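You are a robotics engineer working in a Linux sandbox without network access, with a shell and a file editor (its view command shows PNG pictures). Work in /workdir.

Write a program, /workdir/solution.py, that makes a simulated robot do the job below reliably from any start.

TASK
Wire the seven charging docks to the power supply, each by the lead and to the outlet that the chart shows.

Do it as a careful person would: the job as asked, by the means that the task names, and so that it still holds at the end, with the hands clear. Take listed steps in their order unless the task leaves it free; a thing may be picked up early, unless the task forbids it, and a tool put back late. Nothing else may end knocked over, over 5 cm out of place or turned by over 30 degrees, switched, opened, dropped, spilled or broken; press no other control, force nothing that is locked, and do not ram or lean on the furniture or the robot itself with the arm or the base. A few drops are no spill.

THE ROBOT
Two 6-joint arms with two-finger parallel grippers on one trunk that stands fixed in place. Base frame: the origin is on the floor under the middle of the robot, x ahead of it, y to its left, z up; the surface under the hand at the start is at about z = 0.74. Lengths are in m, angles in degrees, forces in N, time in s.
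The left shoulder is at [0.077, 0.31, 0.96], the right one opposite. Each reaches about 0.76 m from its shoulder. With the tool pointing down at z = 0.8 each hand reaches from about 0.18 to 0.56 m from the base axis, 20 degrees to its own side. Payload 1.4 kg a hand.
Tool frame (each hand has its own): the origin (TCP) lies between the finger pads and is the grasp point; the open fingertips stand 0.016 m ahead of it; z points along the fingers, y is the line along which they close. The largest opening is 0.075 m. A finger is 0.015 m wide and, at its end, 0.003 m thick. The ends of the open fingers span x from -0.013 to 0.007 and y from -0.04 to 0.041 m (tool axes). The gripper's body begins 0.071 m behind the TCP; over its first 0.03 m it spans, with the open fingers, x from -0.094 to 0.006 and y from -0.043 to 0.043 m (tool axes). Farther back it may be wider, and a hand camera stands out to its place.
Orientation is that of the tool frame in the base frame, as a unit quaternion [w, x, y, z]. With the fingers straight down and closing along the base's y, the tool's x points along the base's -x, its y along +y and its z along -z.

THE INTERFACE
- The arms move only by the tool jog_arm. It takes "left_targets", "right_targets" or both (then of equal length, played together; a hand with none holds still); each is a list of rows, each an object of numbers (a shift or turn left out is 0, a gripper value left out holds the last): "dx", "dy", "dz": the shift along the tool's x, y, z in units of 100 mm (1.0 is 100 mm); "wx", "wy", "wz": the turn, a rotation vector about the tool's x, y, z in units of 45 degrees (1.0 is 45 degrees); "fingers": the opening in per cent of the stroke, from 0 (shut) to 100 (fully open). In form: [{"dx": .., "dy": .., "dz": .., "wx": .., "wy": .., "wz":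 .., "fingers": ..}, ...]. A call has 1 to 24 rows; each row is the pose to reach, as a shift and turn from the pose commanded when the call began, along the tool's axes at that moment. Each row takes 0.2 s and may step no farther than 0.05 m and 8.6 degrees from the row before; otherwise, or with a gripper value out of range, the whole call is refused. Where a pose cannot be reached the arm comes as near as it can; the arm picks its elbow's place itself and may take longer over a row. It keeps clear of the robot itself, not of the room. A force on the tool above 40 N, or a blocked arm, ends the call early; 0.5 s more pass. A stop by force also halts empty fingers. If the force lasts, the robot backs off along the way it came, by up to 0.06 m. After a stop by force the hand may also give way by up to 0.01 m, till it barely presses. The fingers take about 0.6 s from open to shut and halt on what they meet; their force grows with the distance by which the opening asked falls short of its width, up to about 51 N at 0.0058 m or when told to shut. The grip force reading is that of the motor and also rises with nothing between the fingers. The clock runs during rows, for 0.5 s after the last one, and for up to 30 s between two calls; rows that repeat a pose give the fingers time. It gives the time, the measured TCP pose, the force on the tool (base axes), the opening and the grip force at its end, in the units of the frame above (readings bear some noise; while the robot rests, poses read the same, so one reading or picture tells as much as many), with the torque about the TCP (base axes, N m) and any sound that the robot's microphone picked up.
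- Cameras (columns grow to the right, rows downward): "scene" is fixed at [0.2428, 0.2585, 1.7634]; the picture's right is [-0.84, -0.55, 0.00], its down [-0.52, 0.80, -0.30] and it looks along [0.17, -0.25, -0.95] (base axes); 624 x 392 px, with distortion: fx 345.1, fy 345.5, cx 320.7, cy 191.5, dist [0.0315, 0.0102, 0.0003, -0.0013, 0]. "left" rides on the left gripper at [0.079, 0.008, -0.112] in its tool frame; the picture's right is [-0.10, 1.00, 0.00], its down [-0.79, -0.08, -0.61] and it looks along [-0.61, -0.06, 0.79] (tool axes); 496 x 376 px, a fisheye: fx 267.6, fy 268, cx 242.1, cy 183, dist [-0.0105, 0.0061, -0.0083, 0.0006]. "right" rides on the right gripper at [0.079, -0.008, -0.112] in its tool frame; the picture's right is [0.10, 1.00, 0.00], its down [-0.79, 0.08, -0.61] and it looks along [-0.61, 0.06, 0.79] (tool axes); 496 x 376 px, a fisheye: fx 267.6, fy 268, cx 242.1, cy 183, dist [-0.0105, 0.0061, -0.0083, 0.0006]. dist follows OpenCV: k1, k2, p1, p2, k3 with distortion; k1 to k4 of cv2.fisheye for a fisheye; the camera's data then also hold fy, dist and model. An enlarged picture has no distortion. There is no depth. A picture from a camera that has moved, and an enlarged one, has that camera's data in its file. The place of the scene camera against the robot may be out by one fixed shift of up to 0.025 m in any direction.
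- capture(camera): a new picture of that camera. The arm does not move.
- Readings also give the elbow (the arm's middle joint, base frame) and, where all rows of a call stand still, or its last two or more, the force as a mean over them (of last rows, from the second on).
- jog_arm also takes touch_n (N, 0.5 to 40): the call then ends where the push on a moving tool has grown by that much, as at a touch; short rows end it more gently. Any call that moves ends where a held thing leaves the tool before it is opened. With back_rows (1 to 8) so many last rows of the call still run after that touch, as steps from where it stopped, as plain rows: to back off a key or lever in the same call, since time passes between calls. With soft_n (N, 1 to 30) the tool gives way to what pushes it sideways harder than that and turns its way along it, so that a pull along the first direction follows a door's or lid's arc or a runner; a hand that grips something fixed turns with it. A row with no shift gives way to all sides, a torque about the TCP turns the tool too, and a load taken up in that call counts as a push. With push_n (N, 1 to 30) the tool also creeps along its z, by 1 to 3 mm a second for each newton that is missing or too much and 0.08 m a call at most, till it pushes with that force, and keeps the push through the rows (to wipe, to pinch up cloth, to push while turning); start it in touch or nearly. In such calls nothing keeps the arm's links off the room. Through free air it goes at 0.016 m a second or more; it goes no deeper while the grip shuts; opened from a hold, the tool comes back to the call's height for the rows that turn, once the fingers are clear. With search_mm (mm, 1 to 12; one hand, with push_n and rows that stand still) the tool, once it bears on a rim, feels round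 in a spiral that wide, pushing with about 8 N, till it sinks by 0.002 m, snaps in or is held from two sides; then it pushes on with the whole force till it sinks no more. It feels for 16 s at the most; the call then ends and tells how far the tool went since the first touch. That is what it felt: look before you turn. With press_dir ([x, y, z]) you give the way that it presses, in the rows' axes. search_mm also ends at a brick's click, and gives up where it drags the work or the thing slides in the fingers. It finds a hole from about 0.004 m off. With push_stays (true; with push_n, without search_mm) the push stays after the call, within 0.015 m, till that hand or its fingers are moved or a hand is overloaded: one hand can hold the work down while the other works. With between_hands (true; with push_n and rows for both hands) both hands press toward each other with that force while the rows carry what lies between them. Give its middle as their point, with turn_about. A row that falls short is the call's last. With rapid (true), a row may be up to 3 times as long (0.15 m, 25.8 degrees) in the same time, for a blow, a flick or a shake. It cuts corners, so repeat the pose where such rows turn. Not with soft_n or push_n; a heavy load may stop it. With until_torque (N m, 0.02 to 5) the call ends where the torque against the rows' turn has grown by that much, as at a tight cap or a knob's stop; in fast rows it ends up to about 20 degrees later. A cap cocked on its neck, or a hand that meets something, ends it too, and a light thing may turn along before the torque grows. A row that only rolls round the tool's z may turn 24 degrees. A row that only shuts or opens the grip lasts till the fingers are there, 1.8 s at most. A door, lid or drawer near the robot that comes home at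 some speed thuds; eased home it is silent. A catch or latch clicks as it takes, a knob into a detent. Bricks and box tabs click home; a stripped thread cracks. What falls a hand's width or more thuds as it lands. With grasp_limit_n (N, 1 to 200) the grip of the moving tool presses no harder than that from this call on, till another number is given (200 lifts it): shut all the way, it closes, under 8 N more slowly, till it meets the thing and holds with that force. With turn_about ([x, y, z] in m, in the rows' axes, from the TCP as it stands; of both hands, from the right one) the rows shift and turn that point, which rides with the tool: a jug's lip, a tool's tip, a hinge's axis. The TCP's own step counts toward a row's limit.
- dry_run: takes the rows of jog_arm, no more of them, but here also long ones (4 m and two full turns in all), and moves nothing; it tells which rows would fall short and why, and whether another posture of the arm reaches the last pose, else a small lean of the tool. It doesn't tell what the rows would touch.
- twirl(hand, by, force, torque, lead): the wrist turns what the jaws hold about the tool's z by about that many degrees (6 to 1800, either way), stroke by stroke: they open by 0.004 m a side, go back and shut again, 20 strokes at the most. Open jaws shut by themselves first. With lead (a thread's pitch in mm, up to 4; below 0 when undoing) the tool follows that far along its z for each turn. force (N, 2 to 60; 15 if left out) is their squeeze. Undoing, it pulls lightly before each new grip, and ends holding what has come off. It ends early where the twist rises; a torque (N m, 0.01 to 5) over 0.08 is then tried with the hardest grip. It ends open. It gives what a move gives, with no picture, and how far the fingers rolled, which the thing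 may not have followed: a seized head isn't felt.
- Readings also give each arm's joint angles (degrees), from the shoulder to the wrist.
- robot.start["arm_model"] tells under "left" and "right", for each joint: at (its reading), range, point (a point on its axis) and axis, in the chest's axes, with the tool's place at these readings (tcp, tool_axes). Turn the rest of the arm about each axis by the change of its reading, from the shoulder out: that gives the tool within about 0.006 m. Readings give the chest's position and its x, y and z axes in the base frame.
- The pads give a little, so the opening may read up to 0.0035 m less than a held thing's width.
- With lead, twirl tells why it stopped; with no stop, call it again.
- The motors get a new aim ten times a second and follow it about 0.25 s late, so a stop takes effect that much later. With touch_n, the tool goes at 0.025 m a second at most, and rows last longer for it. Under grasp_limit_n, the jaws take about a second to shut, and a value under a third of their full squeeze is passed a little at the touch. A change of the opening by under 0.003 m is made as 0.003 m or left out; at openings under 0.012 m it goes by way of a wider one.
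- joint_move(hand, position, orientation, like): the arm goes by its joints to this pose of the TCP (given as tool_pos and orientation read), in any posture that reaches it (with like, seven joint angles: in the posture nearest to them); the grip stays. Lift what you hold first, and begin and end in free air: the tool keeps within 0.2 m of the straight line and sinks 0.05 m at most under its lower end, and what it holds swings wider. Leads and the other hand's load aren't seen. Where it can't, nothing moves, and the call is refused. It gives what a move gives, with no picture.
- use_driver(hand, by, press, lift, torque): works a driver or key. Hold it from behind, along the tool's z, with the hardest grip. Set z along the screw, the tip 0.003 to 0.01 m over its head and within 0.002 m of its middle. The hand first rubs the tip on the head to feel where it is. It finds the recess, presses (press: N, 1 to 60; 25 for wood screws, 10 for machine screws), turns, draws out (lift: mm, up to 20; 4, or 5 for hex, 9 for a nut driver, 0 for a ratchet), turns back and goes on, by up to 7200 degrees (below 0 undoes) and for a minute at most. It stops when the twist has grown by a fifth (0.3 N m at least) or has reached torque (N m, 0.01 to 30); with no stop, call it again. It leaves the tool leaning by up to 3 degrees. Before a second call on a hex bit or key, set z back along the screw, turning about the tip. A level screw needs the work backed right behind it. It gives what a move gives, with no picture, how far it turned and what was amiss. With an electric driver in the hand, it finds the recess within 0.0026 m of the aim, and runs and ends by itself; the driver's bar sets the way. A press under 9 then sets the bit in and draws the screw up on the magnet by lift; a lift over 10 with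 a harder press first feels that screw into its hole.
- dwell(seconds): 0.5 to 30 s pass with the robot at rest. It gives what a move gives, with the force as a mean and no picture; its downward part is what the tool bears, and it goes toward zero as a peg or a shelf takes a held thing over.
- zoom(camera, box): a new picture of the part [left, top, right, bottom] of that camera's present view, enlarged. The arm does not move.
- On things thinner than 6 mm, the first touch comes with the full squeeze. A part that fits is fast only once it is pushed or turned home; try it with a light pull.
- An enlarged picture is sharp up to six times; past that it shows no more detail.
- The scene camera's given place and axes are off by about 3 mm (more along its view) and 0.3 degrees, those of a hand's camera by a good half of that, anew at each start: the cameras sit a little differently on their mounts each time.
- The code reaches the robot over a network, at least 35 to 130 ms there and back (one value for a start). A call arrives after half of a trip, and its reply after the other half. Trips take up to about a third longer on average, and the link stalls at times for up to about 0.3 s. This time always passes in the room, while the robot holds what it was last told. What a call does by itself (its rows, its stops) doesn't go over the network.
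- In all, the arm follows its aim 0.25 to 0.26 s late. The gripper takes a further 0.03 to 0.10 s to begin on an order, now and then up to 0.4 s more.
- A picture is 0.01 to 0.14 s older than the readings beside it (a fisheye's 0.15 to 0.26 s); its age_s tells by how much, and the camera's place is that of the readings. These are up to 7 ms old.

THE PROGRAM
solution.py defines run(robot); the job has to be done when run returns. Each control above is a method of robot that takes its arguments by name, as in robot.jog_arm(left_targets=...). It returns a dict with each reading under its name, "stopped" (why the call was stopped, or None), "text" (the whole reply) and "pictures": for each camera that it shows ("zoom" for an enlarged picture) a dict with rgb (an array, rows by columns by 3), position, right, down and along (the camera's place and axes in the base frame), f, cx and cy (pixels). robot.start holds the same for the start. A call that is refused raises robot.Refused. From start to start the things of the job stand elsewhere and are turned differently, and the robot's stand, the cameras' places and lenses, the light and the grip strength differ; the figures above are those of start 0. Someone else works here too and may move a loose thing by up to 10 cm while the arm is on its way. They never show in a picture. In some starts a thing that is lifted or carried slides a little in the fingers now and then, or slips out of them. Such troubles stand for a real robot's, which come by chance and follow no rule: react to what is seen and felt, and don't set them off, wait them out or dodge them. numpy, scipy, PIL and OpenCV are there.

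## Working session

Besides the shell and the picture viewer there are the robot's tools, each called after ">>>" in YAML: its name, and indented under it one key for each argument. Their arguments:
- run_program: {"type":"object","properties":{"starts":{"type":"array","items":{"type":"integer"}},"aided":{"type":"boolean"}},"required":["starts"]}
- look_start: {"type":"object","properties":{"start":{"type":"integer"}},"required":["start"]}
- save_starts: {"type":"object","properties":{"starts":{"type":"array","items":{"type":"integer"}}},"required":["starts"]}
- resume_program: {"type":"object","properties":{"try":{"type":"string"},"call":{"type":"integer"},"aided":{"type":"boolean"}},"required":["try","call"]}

Start 0 reads:
time_s: 0.0
left_tool_pos: [0.2691, 0.4484, 0.9959]
left_orientation: [-0.009, -0.005, 1.0, 0.003]
left_wrist_force: [-1.1, -0.1, -0.1]
left_wrist_torque: [0.06, 0.06, 0.03]
left_width: 0.075
left_finger_force: 0.1
left_joint angles: [-30.1, 5.4, 0.0, 95.4, 79.9, 90.7, -29.5]
left_elbow: [0.0989, 0.3231, 1.2229]
right_tool_pos: [0.2907, -0.1607, 0.9755]
right_orientation: [-0.001, -0.005, 1.0, 0.006]
right_wrist_force: [-0.1, 0.2, -0.4]
right_wrist_torque: [0.0, 0.01, -0.01]
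right_width: 0.075
right_finger_force: 0.1
right_joint angles: [26.5, 7.6, 0.0, 97.5, 74.6, 89.4, 26.0]
right_elbow: [0.1089, -0.275, 1.2219]
chest position: [-0.0001, 0.0, 0.9601]
chest axes: [[1.0, 0.0004, 0.0], [-0.0004, 1.0, 0.0], [0.0, 0.0, 1.0]]
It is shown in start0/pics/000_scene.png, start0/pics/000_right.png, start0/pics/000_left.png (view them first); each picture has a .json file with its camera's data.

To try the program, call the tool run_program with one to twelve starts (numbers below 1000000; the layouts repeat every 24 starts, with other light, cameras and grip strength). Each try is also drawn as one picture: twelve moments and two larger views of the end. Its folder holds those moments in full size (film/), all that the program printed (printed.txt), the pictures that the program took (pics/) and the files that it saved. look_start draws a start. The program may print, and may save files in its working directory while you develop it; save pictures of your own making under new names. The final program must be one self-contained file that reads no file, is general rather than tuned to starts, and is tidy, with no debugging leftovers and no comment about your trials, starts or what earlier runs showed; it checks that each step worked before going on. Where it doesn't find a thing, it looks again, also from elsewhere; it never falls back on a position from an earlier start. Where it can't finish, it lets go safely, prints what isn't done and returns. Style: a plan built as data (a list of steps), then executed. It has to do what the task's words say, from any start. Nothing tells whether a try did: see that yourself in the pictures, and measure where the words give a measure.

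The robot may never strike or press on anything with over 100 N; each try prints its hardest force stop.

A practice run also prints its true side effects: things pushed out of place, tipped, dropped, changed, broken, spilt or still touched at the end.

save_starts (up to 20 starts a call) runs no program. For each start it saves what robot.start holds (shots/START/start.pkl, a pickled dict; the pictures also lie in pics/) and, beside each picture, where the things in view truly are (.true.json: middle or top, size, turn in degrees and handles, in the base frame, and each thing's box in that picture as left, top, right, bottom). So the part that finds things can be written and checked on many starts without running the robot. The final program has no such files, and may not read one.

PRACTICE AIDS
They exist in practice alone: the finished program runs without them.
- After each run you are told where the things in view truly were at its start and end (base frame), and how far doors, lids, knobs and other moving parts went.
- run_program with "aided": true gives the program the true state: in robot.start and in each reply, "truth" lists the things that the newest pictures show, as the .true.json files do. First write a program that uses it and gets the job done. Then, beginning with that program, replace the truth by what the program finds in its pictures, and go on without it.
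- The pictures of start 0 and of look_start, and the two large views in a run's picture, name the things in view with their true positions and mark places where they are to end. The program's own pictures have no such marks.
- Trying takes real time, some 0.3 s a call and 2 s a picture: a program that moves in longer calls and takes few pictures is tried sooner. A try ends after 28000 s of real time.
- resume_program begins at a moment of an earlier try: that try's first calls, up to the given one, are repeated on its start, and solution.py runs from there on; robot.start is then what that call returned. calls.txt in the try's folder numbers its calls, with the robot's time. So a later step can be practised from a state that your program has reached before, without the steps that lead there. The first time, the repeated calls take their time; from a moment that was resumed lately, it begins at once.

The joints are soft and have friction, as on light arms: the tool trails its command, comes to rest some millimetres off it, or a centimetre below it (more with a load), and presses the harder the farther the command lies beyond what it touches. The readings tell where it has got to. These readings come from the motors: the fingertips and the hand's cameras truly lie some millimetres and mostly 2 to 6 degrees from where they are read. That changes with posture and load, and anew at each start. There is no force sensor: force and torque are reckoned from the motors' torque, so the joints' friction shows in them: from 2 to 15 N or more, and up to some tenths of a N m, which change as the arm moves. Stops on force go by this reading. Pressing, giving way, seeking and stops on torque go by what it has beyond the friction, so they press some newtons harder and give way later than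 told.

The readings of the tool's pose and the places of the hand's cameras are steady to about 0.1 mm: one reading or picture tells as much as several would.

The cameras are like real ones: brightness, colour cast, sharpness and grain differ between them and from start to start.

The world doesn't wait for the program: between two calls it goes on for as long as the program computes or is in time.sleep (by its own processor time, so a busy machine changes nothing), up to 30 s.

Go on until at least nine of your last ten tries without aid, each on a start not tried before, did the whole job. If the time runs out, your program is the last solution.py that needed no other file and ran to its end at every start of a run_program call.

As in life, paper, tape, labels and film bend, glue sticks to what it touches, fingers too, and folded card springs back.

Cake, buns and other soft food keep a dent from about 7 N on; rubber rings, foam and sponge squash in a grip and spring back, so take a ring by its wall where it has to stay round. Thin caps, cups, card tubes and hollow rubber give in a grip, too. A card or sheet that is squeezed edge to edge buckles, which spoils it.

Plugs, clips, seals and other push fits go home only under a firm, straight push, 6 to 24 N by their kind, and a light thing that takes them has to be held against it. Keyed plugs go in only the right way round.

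```bash
cd /workdir; ls -laR . | head -50; cat start0/pics/*.json; nproc; free -g; python3 -c "import cv2, scipy, numpy; print(cv2.__version__, scipy.__version__, numpy.__version__)"; pip list 2>/dev/null
```

```text
.:
total 16
drwxr-xr-x  4 agent agent 4096 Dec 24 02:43 .
drwxr-xr-x 22 root  root  4096 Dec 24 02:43 ..
drwxr-xr-x  2 agent agent 4096 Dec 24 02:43 pics
drwxr-xr-x  3 agent agent 4096 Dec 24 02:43 start0

./pics:
total 8
drwxr-xr-x 2 agent agent 4096 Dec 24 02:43 .
drwxr-xr-x 4 agent agent 4096 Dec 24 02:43 ..

./start0:
total 12
drwxr-xr-x 3 agent agent 4096 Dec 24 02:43 .
drwxr-xr-x 4 agent agent 4096 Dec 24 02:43 ..
drwxr-xr-x 2 agent agent 4096 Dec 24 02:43 pics

./start0/pics:
total 928
drwxr-xr-x 2 agent agent   4096 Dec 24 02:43 .
drwxr-xr-x 3 agent agent   4096 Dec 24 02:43 ..
-rw-r--r-- 1 agent agent    273 Jan  1  1970 000_left.json
-rw-r--r-- 1 agent agent 302138 Jan  1  1970 000_left.png
-rw-r--r-- 1 agent agent    274 Jan  1  1970 000_right.json
-rw-r--r-- 1 agent agent 286209 Jan  1  1970 000_right.png
-rw-r--r-- 1 agent agent    276 Jan  1  1970 000_scene.json
-rw-r--r-- 1 agent agent 336943 Jan  1  1970 000_scene.png
{"position": [0.1924, 0.454, 1.1098], "right": [0.0862, 0.9963, 0.004], "down": [0.7989, -0.0715, 0.5973], "along": [0.5953, -0.0483, -0.8021], "f": 267.6, "cx": 242.1, "cy": 183.0, "fy": 268.0, "dist": [-0.0105, 0.0061, -0.0083, 0.0006], "model": "fisheye", "age_s": 0.19}{"position": [0.2124, -0.1694, 1.0869], "right": [-0.1087, 0.994, 0.0127], "down": [0.7877, 0.0784, 0.6111], "along": [0.6065, 0.0764, -0.7915], "f": 267.6, "cx": 242.1, "cy": 183.0, "fy": 268.0, "dist": [-0.0105, 0.0061, -0.0083, 0.0006], "model": "fisheye", "age_s": 0.17}{"position": [0.2428, 0.2585, 1.7634], "right": [-0.8354, -0.5496, 0.0], "down": [-0.5238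, 0.7961, -0.3031], "along": [0.1666, -0.2532, -0.953], "f": 345.1, "cx": 320.7, "cy": 191.5, "fy": 345.5, "dist": [0.0315, 0.0102, 0.0003, -0.0013, 0], "model": "radial", "age_s": 0.117}2
               total        used        free      shared  buff/cache   available
Mem:               3           0           3           0           0           3
Swap:              0           0           0
4.12.0 1.16.1 2.3.5
```

View /workdir/start0/pics/000_scene.png

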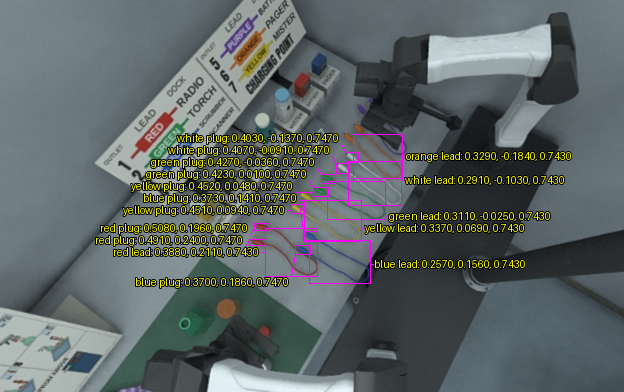

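View /workdir/start0/pics/000_right.png

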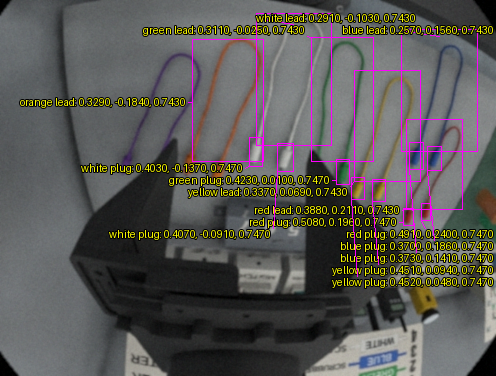

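View /workdir/start0/pics/000_left.png

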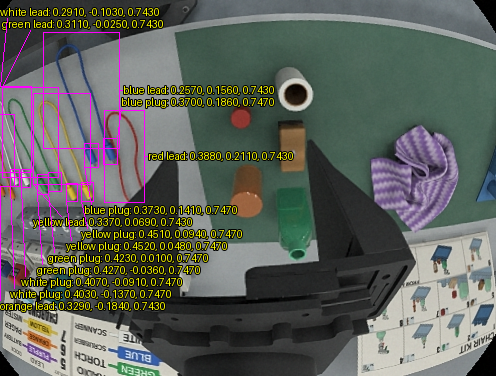

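>>> save_starts:
  starts: [0,1,2,3,4,5,6,7,8,9,10,11]

```text
shots/0: start.pkl, pics/000_scene.true.json, pics/000_right.true.json, pics/000_left.true.json
shots/1: start.pkl, pics/000_scene.true.json, pics/000_right.true.json, pics/000_left.true.json
shots/2: start.pkl, pics/000_scene.true.json, pics/000_right.true.json, pics/000_left.true.json
shots/3: start.pkl, pics/000_scene.true.json, pics/000_right.true.json, pics/000_left.true.json
shots/4: start.pkl, pics/000_scene.true.json, pics/000_right.true.json, pics/000_left.true.json
shots/5: start.pkl, pics/000_scene.true.json, pics/000_right.true.json, pics/000_left.true.json
shots/6: start.pkl, pics/000_scene.true.json, pics/000_right.true.json, pics/000_left.true.json
shots/7: start.pkl, pics/000_scene.true.json, pics/000_right.true.json, pics/000_left.true.json
shots/8: start.pkl, pics/000_scene.true.json, pics/000_right.true.json, pics/000_left.true.json
shots/9: start.pkl, pics/000_scene.true.json, pics/000_right.true.json, pics/000_left.true.json
shots/10: start.pkl, pics/000_scene.true.json, pics/000_right.true.json, pics/000_left.true.json
shots/11: start.pkl, pics/000_scene.true.json, pics/000_right.true.json, pics/000_left.true.json
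```

```bash
cd /workdir; ls -la shots/0 shots/0/pics; cat shots/0/pics/000_scene.true.json; echo; python3 -c "
import pickle
s=pickle.load(open('shots/0/start.pkl','rb'))
for k,v in s.items():
    if k=='pictures':
        for c,p in v.items():
            print(c,{a:(b if a!='rgb' else b.shape) for a,b in p.items()})
    else: print(k,repr(v))
"
```

```text
shots/0:
total 1828
drwxr-xr-x  3 agent agent    4096 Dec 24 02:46 .
drwxr-xr-x 14 agent agent    4096 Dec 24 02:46 ..
drwxr-xr-x  2 agent agent    4096 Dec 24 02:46 pics
-rw-r--r--  1 agent agent 1857818 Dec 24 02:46 start.pkl

shots/0/pics:
total 912
drwxr-xr-x 2 agent agent   4096 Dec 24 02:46 .
drwxr-xr-x 3 agent agent   4096 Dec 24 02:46 ..
-rw-r--r-- 1 agent agent    273 Jan  1  1970 000_left.json
-rw-r--r-- 1 agent agent 292001 Jan  1  1970 000_left.png
-rw-r--r-- 1 agent agent   2902 Jan  1  1970 000_left.true.json
-rw-r--r-- 1 agent agent    274 Jan  1  1970 000_right.json
-rw-r--r-- 1 agent agent 274658 Jan  1  1970 000_right.png
-rw-r--r-- 1 agent agent   2952 Jan  1  1970 000_right.true.json
-rw-r--r-- 1 agent agent    276 Jan  1  1970 000_scene.json
-rw-r--r-- 1 agent agent 324264 Jan  1  1970 000_scene.png
-rw-r--r-- 1 agent agent   2986 Jan  1  1970 000_scene.true.json
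{"time_s": 0.0, "things": [{"name": "red lead", "centre": [0.388, 0.211, 0.743], "corners": [[0.308, 0.203, 0.742], [0.487, 0.189, 0.747], [0.471, 0.232, 0.747], [0.314, 0.232, 0.742]], "top_z": 0.747, "box": [265, 228, 317, 276]}, {"name": "red plug", "centre": [0.491, 0.24, 0.747], "size": [0.015, 0.015, 0.048], "yaw": 111.0, "tilt": 90, "foot_top_z": [0.74, 0.755], "box": [249, 239, 265, 245]}, {"name": "red plug", "centre": [0.508, 0.196, 0.747], "size": [0.015, 0.015, 0.048], "yaw": 111.0, "tilt": 90, "foot_top_z": [0.74, 0.755], "box": [254, 223, 269, 230]}, {"name": "blue lead", "centre": [0.257, 0.156, 0.743], "corners": [[0.177, 0.166, 0.742], [0.182, 0.129, 0.742], [0.351, 0.139, 0.747], [0.348, 0.185, 0.747]], "top_z": 0.747, "box": [309, 240, 370, 283]}, {"name": "blue plug", "centre": [0.37, 0.186, 0.747], "size": [0.015, 0.015, 0.048], "yaw": 94.0, "tilt": 90, "foot_top_z": [0.74, 0.755], "box": [295, 245, 310, 254]}, {"name": "blue plug", "centre": [0.373, 0.141, 0.747], "size": [0.015, 0.015, 0.048], "yaw": 94.0, "tilt": 90, "foot_top_z": [0.74, 0.755], "box": [303, 231, 317, 240]}, {"name": "yellow lead", "centre": [0.337, 0.069, 0.743], "corners": [[0.264, 0.084, 0.742], [0.262, 0.048, 0.742], [0.43, 0.047, 0.747], [0.43, 0.094, 0.747]], "top_z": 0.747, "box": [304, 200, 361, 241]}, {"name": "yellow plug", "centre": [0.451, 0.094, 0.747], "size": [0.015, 0.015, 0.048], "yaw": 91.0, "tilt": 90, "foot_top_z": [0.74, 0.755], "box": [291, 204, 304, 213]}, {"name": "yellow plug", "centre": [0.452, 0.048, 0.747], "size": [0.015, 0.015, 0.048], "yaw": 91.0, "tilt": 90, "foot_top_z": [0.74, 0.755], "box": [299, 192, 313, 200]}, {"name": "green lead", "centre": [0.311, -0.025, 0.743], "corners": [[0.232, -0.018, 0.742], [0.234, -0.05, 0.742], [0.406, -0.038, 0.747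], [0.401, 0.007, 0.747]], "top_z": 0.747, "box": [327, 181, 385, 219]}, {"name": "green plug", "centre": [0.423, 0.01, 0.747], "size": [0.015, 0.015, 0.048], "yaw": 96.0, "tilt": 90, "foot_top_z": [0.74, 0.755], "box": [313, 187, 328, 196]}, {"name": "green plug", "centre": [0.427, -0.036, 0.747], "size": [0.015, 0.015, 0.048], "yaw": 96.0, "tilt": 90, "foot_top_z": [0.74, 0.755], "box": [321, 174, 335, 183]}, {"name": "white lead", "centre": [0.291, -0.103, 0.743], "corners": [[0.211, -0.111, 0.742], [0.381, -0.135, 0.747], [0.386, -0.089, 0.747], [0.215, -0.079, 0.742]], "top_z": 0.747, "box": [348, 161, 401, 205]}, {"name": "white plug", "centre": [0.407, -0.091, 0.747], "size": [0.015, 0.015, 0.048], "yaw": 84.0, "tilt": 90, "foot_top_z": [0.74, 0.755], "box": [336, 163, 349, 173]}, {"name": "white plug", "centre": [0.403, -0.137, 0.747], "size": [0.015, 0.015, 0.048], "yaw": 84.0, "tilt": 90, "foot_top_z": [0.74, 0.755], "box": [345, 152, 358, 162]}, {"name": "orange lead", "centre": [0.329, -0.184, 0.743], "corners": [[0.251, -0.185, 0.742], [0.413, -0.228, 0.747], [0.425, -0.183, 0.747], [0.262, -0.15, 0.742]], "top_z": 0.747, "box": [353, 134, 402, 178]}]}
stopped None
text 'time_s: 0.0\nleft_tool_pos: [0.2691, 0.4484, 0.9959]\nleft_orientation: [-0.009, -0.005, 1.0, 0.003]\nleft_wrist_force: [-1.1, -0.1, -0.1]\nleft_wrist_torque: [0.06, 0.06, 0.03]\nleft_width: 0.075\nleft_finger_force: 0.1\nleft_joint angles: [-30.1, 5.4, 0.0, 95.4, 79.9, 90.7, -29.5]\nleft_elbow: [0.0989, 0.3231, 1.2229]\nright_tool_pos: [0.2907, -0.1607, 0.9755]\nright_orientation: [-0.001, -0.005, 1.0, 0.006]\nright_wrist_force: [-0.1, 0.2, -0.4]\nright_wrist_torque: [0.0, 0.01, -0.01]\nright_width: 0.075\nright_finger_force: 0.1\nright_joint angles: [26.5, 7.6, 0.0, 97.5, 74.6, 89.4, 26.0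]\nright_elbow: [0.1089, -0.275, 1.2219]\nchest position: [-0.0001, 0.0, 0.9601]\nchest axes: [[1.0, 0.0004, 0.0], [-0.0004, 1.0, 0.0], [0.0, 0.0, 1.0]]'
time_s 0.0
left_tool_pos [0.2691, 0.4484, 0.9959]
left_orientation [-0.009, -0.005, 1.0, 0.003]
left_wrist_force [-1.1, -0.1, -0.1]
left_wrist_torque [0.06, 0.06, 0.03]
left_width 0.075
left_finger_force 0.1
left_joint angles [-30.1, 5.4, 0.0, 95.4, 79.9, 90.7, -29.5]
left_elbow [0.0989, 0.3231, 1.2229]
right_tool_pos [0.2907, -0.1607, 0.9755]
right_orientation [-0.001, -0.005, 1.0, 0.006]
right_wrist_force [-0.1, 0.2, -0.4]
right_wrist_torque [0.0, 0.01, -0.01]
right_width 0.075
right_finger_force 0.1
right_joint angles [26.5, 7.6, 0.0, 97.5, 74.6, 89.4, 26.0]
right_elbow [0.1089, -0.275, 1.2219]
chest position [-0.0001, 0.0, 0.9601]
chest axes [[1.0, 0.0004, 0.0], [-0.0004, 1.0, 0.0], [0.0, 0.0, 1.0]]
scene {'position': array([0.2428, 0.2585, 1.7634]), 'right': array([-0.8354, -0.5496,  0.    ]), 'down': array([-0.5238,  0.7961, -0.3031]), 'along': array([ 0.1666, -0.2532, -0.953 ]), 'f': 345.1, 'cx': 320.7, 'cy': 191.5, 'fy': 345.5, 'dist': array([ 0.0315,  0.0102,  0.0003, -0.0013,  0.    ]), 'model': 'radial', 'age_s': 0.117, 'rgb': (392, 624, 3)}
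right {'position': array([ 0.2124, -0.1694,  1.0869]), 'right': array([-0.1087,  0.994 ,  0.0127]), 'down': array([0.7877, 0.0784, 0.6111]), 'along': array([ 0.6065,  0.0764, -0.7915]), 'f': 267.6, 'cx': 242.1, 'cy': 183.0, 'fy': 268.0, 'dist': array([-0.0105,  0.0061, -0.0083,  0.0006]), 'model': 'fisheye', 'age_s': 0.17, 'rgb': (376, 496, 3)}
left {'position': array([0.1924, 0.454 , 1.1098]), 'right': array([0.0862, 0.9963, 0.004 ]), 'down': array([ 0.7989, -0.0715,  0.5973]), 'along': array([ 0.5953, -0.0483, -0.8021]), 'f': 267.6, 'cx': 242.1, 'cy': 183.0, 'fy': 268.0, 'dist': array([-0.0105,  0.0061, -0.0083,  0.0006]), 'model': 'fisheye', 'age_s': 0.19, 'rgb': (376, 496, 3)}
arm_model {'left': {'at': [-30.06, 5.42, 0.0, 95.44, 79.85, 90.72, -29.48], 'range': [[-148.0, 173.0], [-88.0, 118.0], [0.0, 0.0], [2.0, 175.0], [-88.0, 88.0], [2.0, 178.0], [-118.0, 118.0]], 'point': [[0.06, 0.3, -0.0409], [0.0773, 0.31, 0.0], [0.0773, 0.31, 0.0], [0.0989, 0.3225, 0.2628], [0.317, 0.4487, 0.2755], [0.3503, 0.468, 0.2011], [0.3155, 0.4484, 0.1663]], 'axis': [[0.0, 0.0, -1.0], [-0.5008, 0.8655, 0.0], [0.0, 0.0, 0.0], [-0.5008, 0.8655, 0.0], [-0.5008, 0.8655, 0.0], [0.8655, 0.5008, -0.0126], [0.0172, -0.0045, 0.9998]], 'slides': [False, False, False, False, False, False, False], 'tcp': [0.2693, 0.4485, 0.036], 'tool_axes': [[-0.9998, -0.01, 0.0171], [-0.0099, 0.9999, 0.0047], [-0.0172, 0.0045, -0.9998]]}, 'right': {'at': [26.55, 7.65, 0.0, 97.48, 74.64, 89.36, 25.97], 'range': [[-148.0, 173.0], [-88.0, 118.0], [0.0, 0.0], [2.0, 175.0], [-88.0, 88.0], [2.0, 178.0], [-118.0, 118.0]], 'point': [[0.06, -0.3, -0.0409], [0.0779, -0.291, 0.0], [0.0779, -0.291, 0.0], [0.1093, -0.2753, 0.2617], [0.3349, -0.1626, 0.2556], [0.3705, -0.1449, 0.1818], [0.3351, -0.1621, 0.1463]], 'axis': [[0.0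, 0.0, 1.0], [-0.4469, 0.8946, 0.0], [0.0, 0.0, 0.0], [-0.4469, 0.8946, 0.0], [-0.4469, 0.8946, 0.0], [-0.8946, -0.4469, -0.0041], [-0.0014, 0.0119, -0.9999]], 'slides': [False, False, False, False, False, False, False], 'tcp': [0.2909, -0.161, 0.0154], 'tool_axes': [[-1.0, -0.0101, 0.0012], [-0.0101, 0.9999, 0.0119], [-0.0014, 0.0119, -0.9999]]}}
```

>>> save_starts:
  starts: [12,13,14,15,16,17,18,19,20,21,22,23]

```text
shots/12: start.pkl, pics/000_scene.true.json, pics/000_right.true.json, pics/000_left.true.json
shots/13: start.pkl, pics/000_scene.true.json, pics/000_right.true.json, pics/000_left.true.json
shots/14: start.pkl, pics/000_scene.true.json, pics/000_right.true.json, pics/000_left.true.json
shots/15: start.pkl, pics/000_scene.true.json, pics/000_right.true.json, pics/000_left.true.json
shots/16: start.pkl, pics/000_scene.true.json, pics/000_right.true.json, pics/000_left.true.json
shots/17: start.pkl, pics/000_scene.true.json, pics/000_right.true.json, pics/000_left.true.json
shots/18: start.pkl, pics/000_scene.true.json, pics/000_right.true.json, pics/000_left.true.json
shots/19: start.pkl, pics/000_scene.true.json, pics/000_right.true.json, pics/000_left.true.json
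shots/20: start.pkl, pics/000_scene.true.json, pics/000_right.true.json, pics/000_left.true.json
shots/21: start.pkl, pics/000_scene.true.json, pics/000_right.true.json, pics/000_left.true.json
shots/22: start.pkl, pics/000_scene.true.json, pics/000_right.true.json, pics/000_left.true.json
shots/23: start.pkl, pics/000_scene.true.json, pics/000_right.true.json, pics/000_left.true.json
```

```bash
cd /workdir; mkdir -p v; python3 -c "
import cv2,numpy as np
for g in range(4):
    ims=[cv2.imread(f'shots/{i}/pics/000_scene.png') for i in range(g*6,g*6+6)]
    for i,im in enumerate(ims): cv2.putText(im,str(g*6+i),(5,20),0,0.7,(0,0,255),2)
    cv2.imwrite(f'v/scenes{g}.png',np.vstack([np.hstack(ims[:3]),np.hstack(ims[3:])]))
im=cv2.imread('shots/0/pics/000_scene.png'); cv2.imwrite('v/a.png',cv2.resize(im[0:300,80:440],None,fx=4,fy=4,interpolation=cv2.INTER_CUBIC))
"
```

```text
(no output)
```

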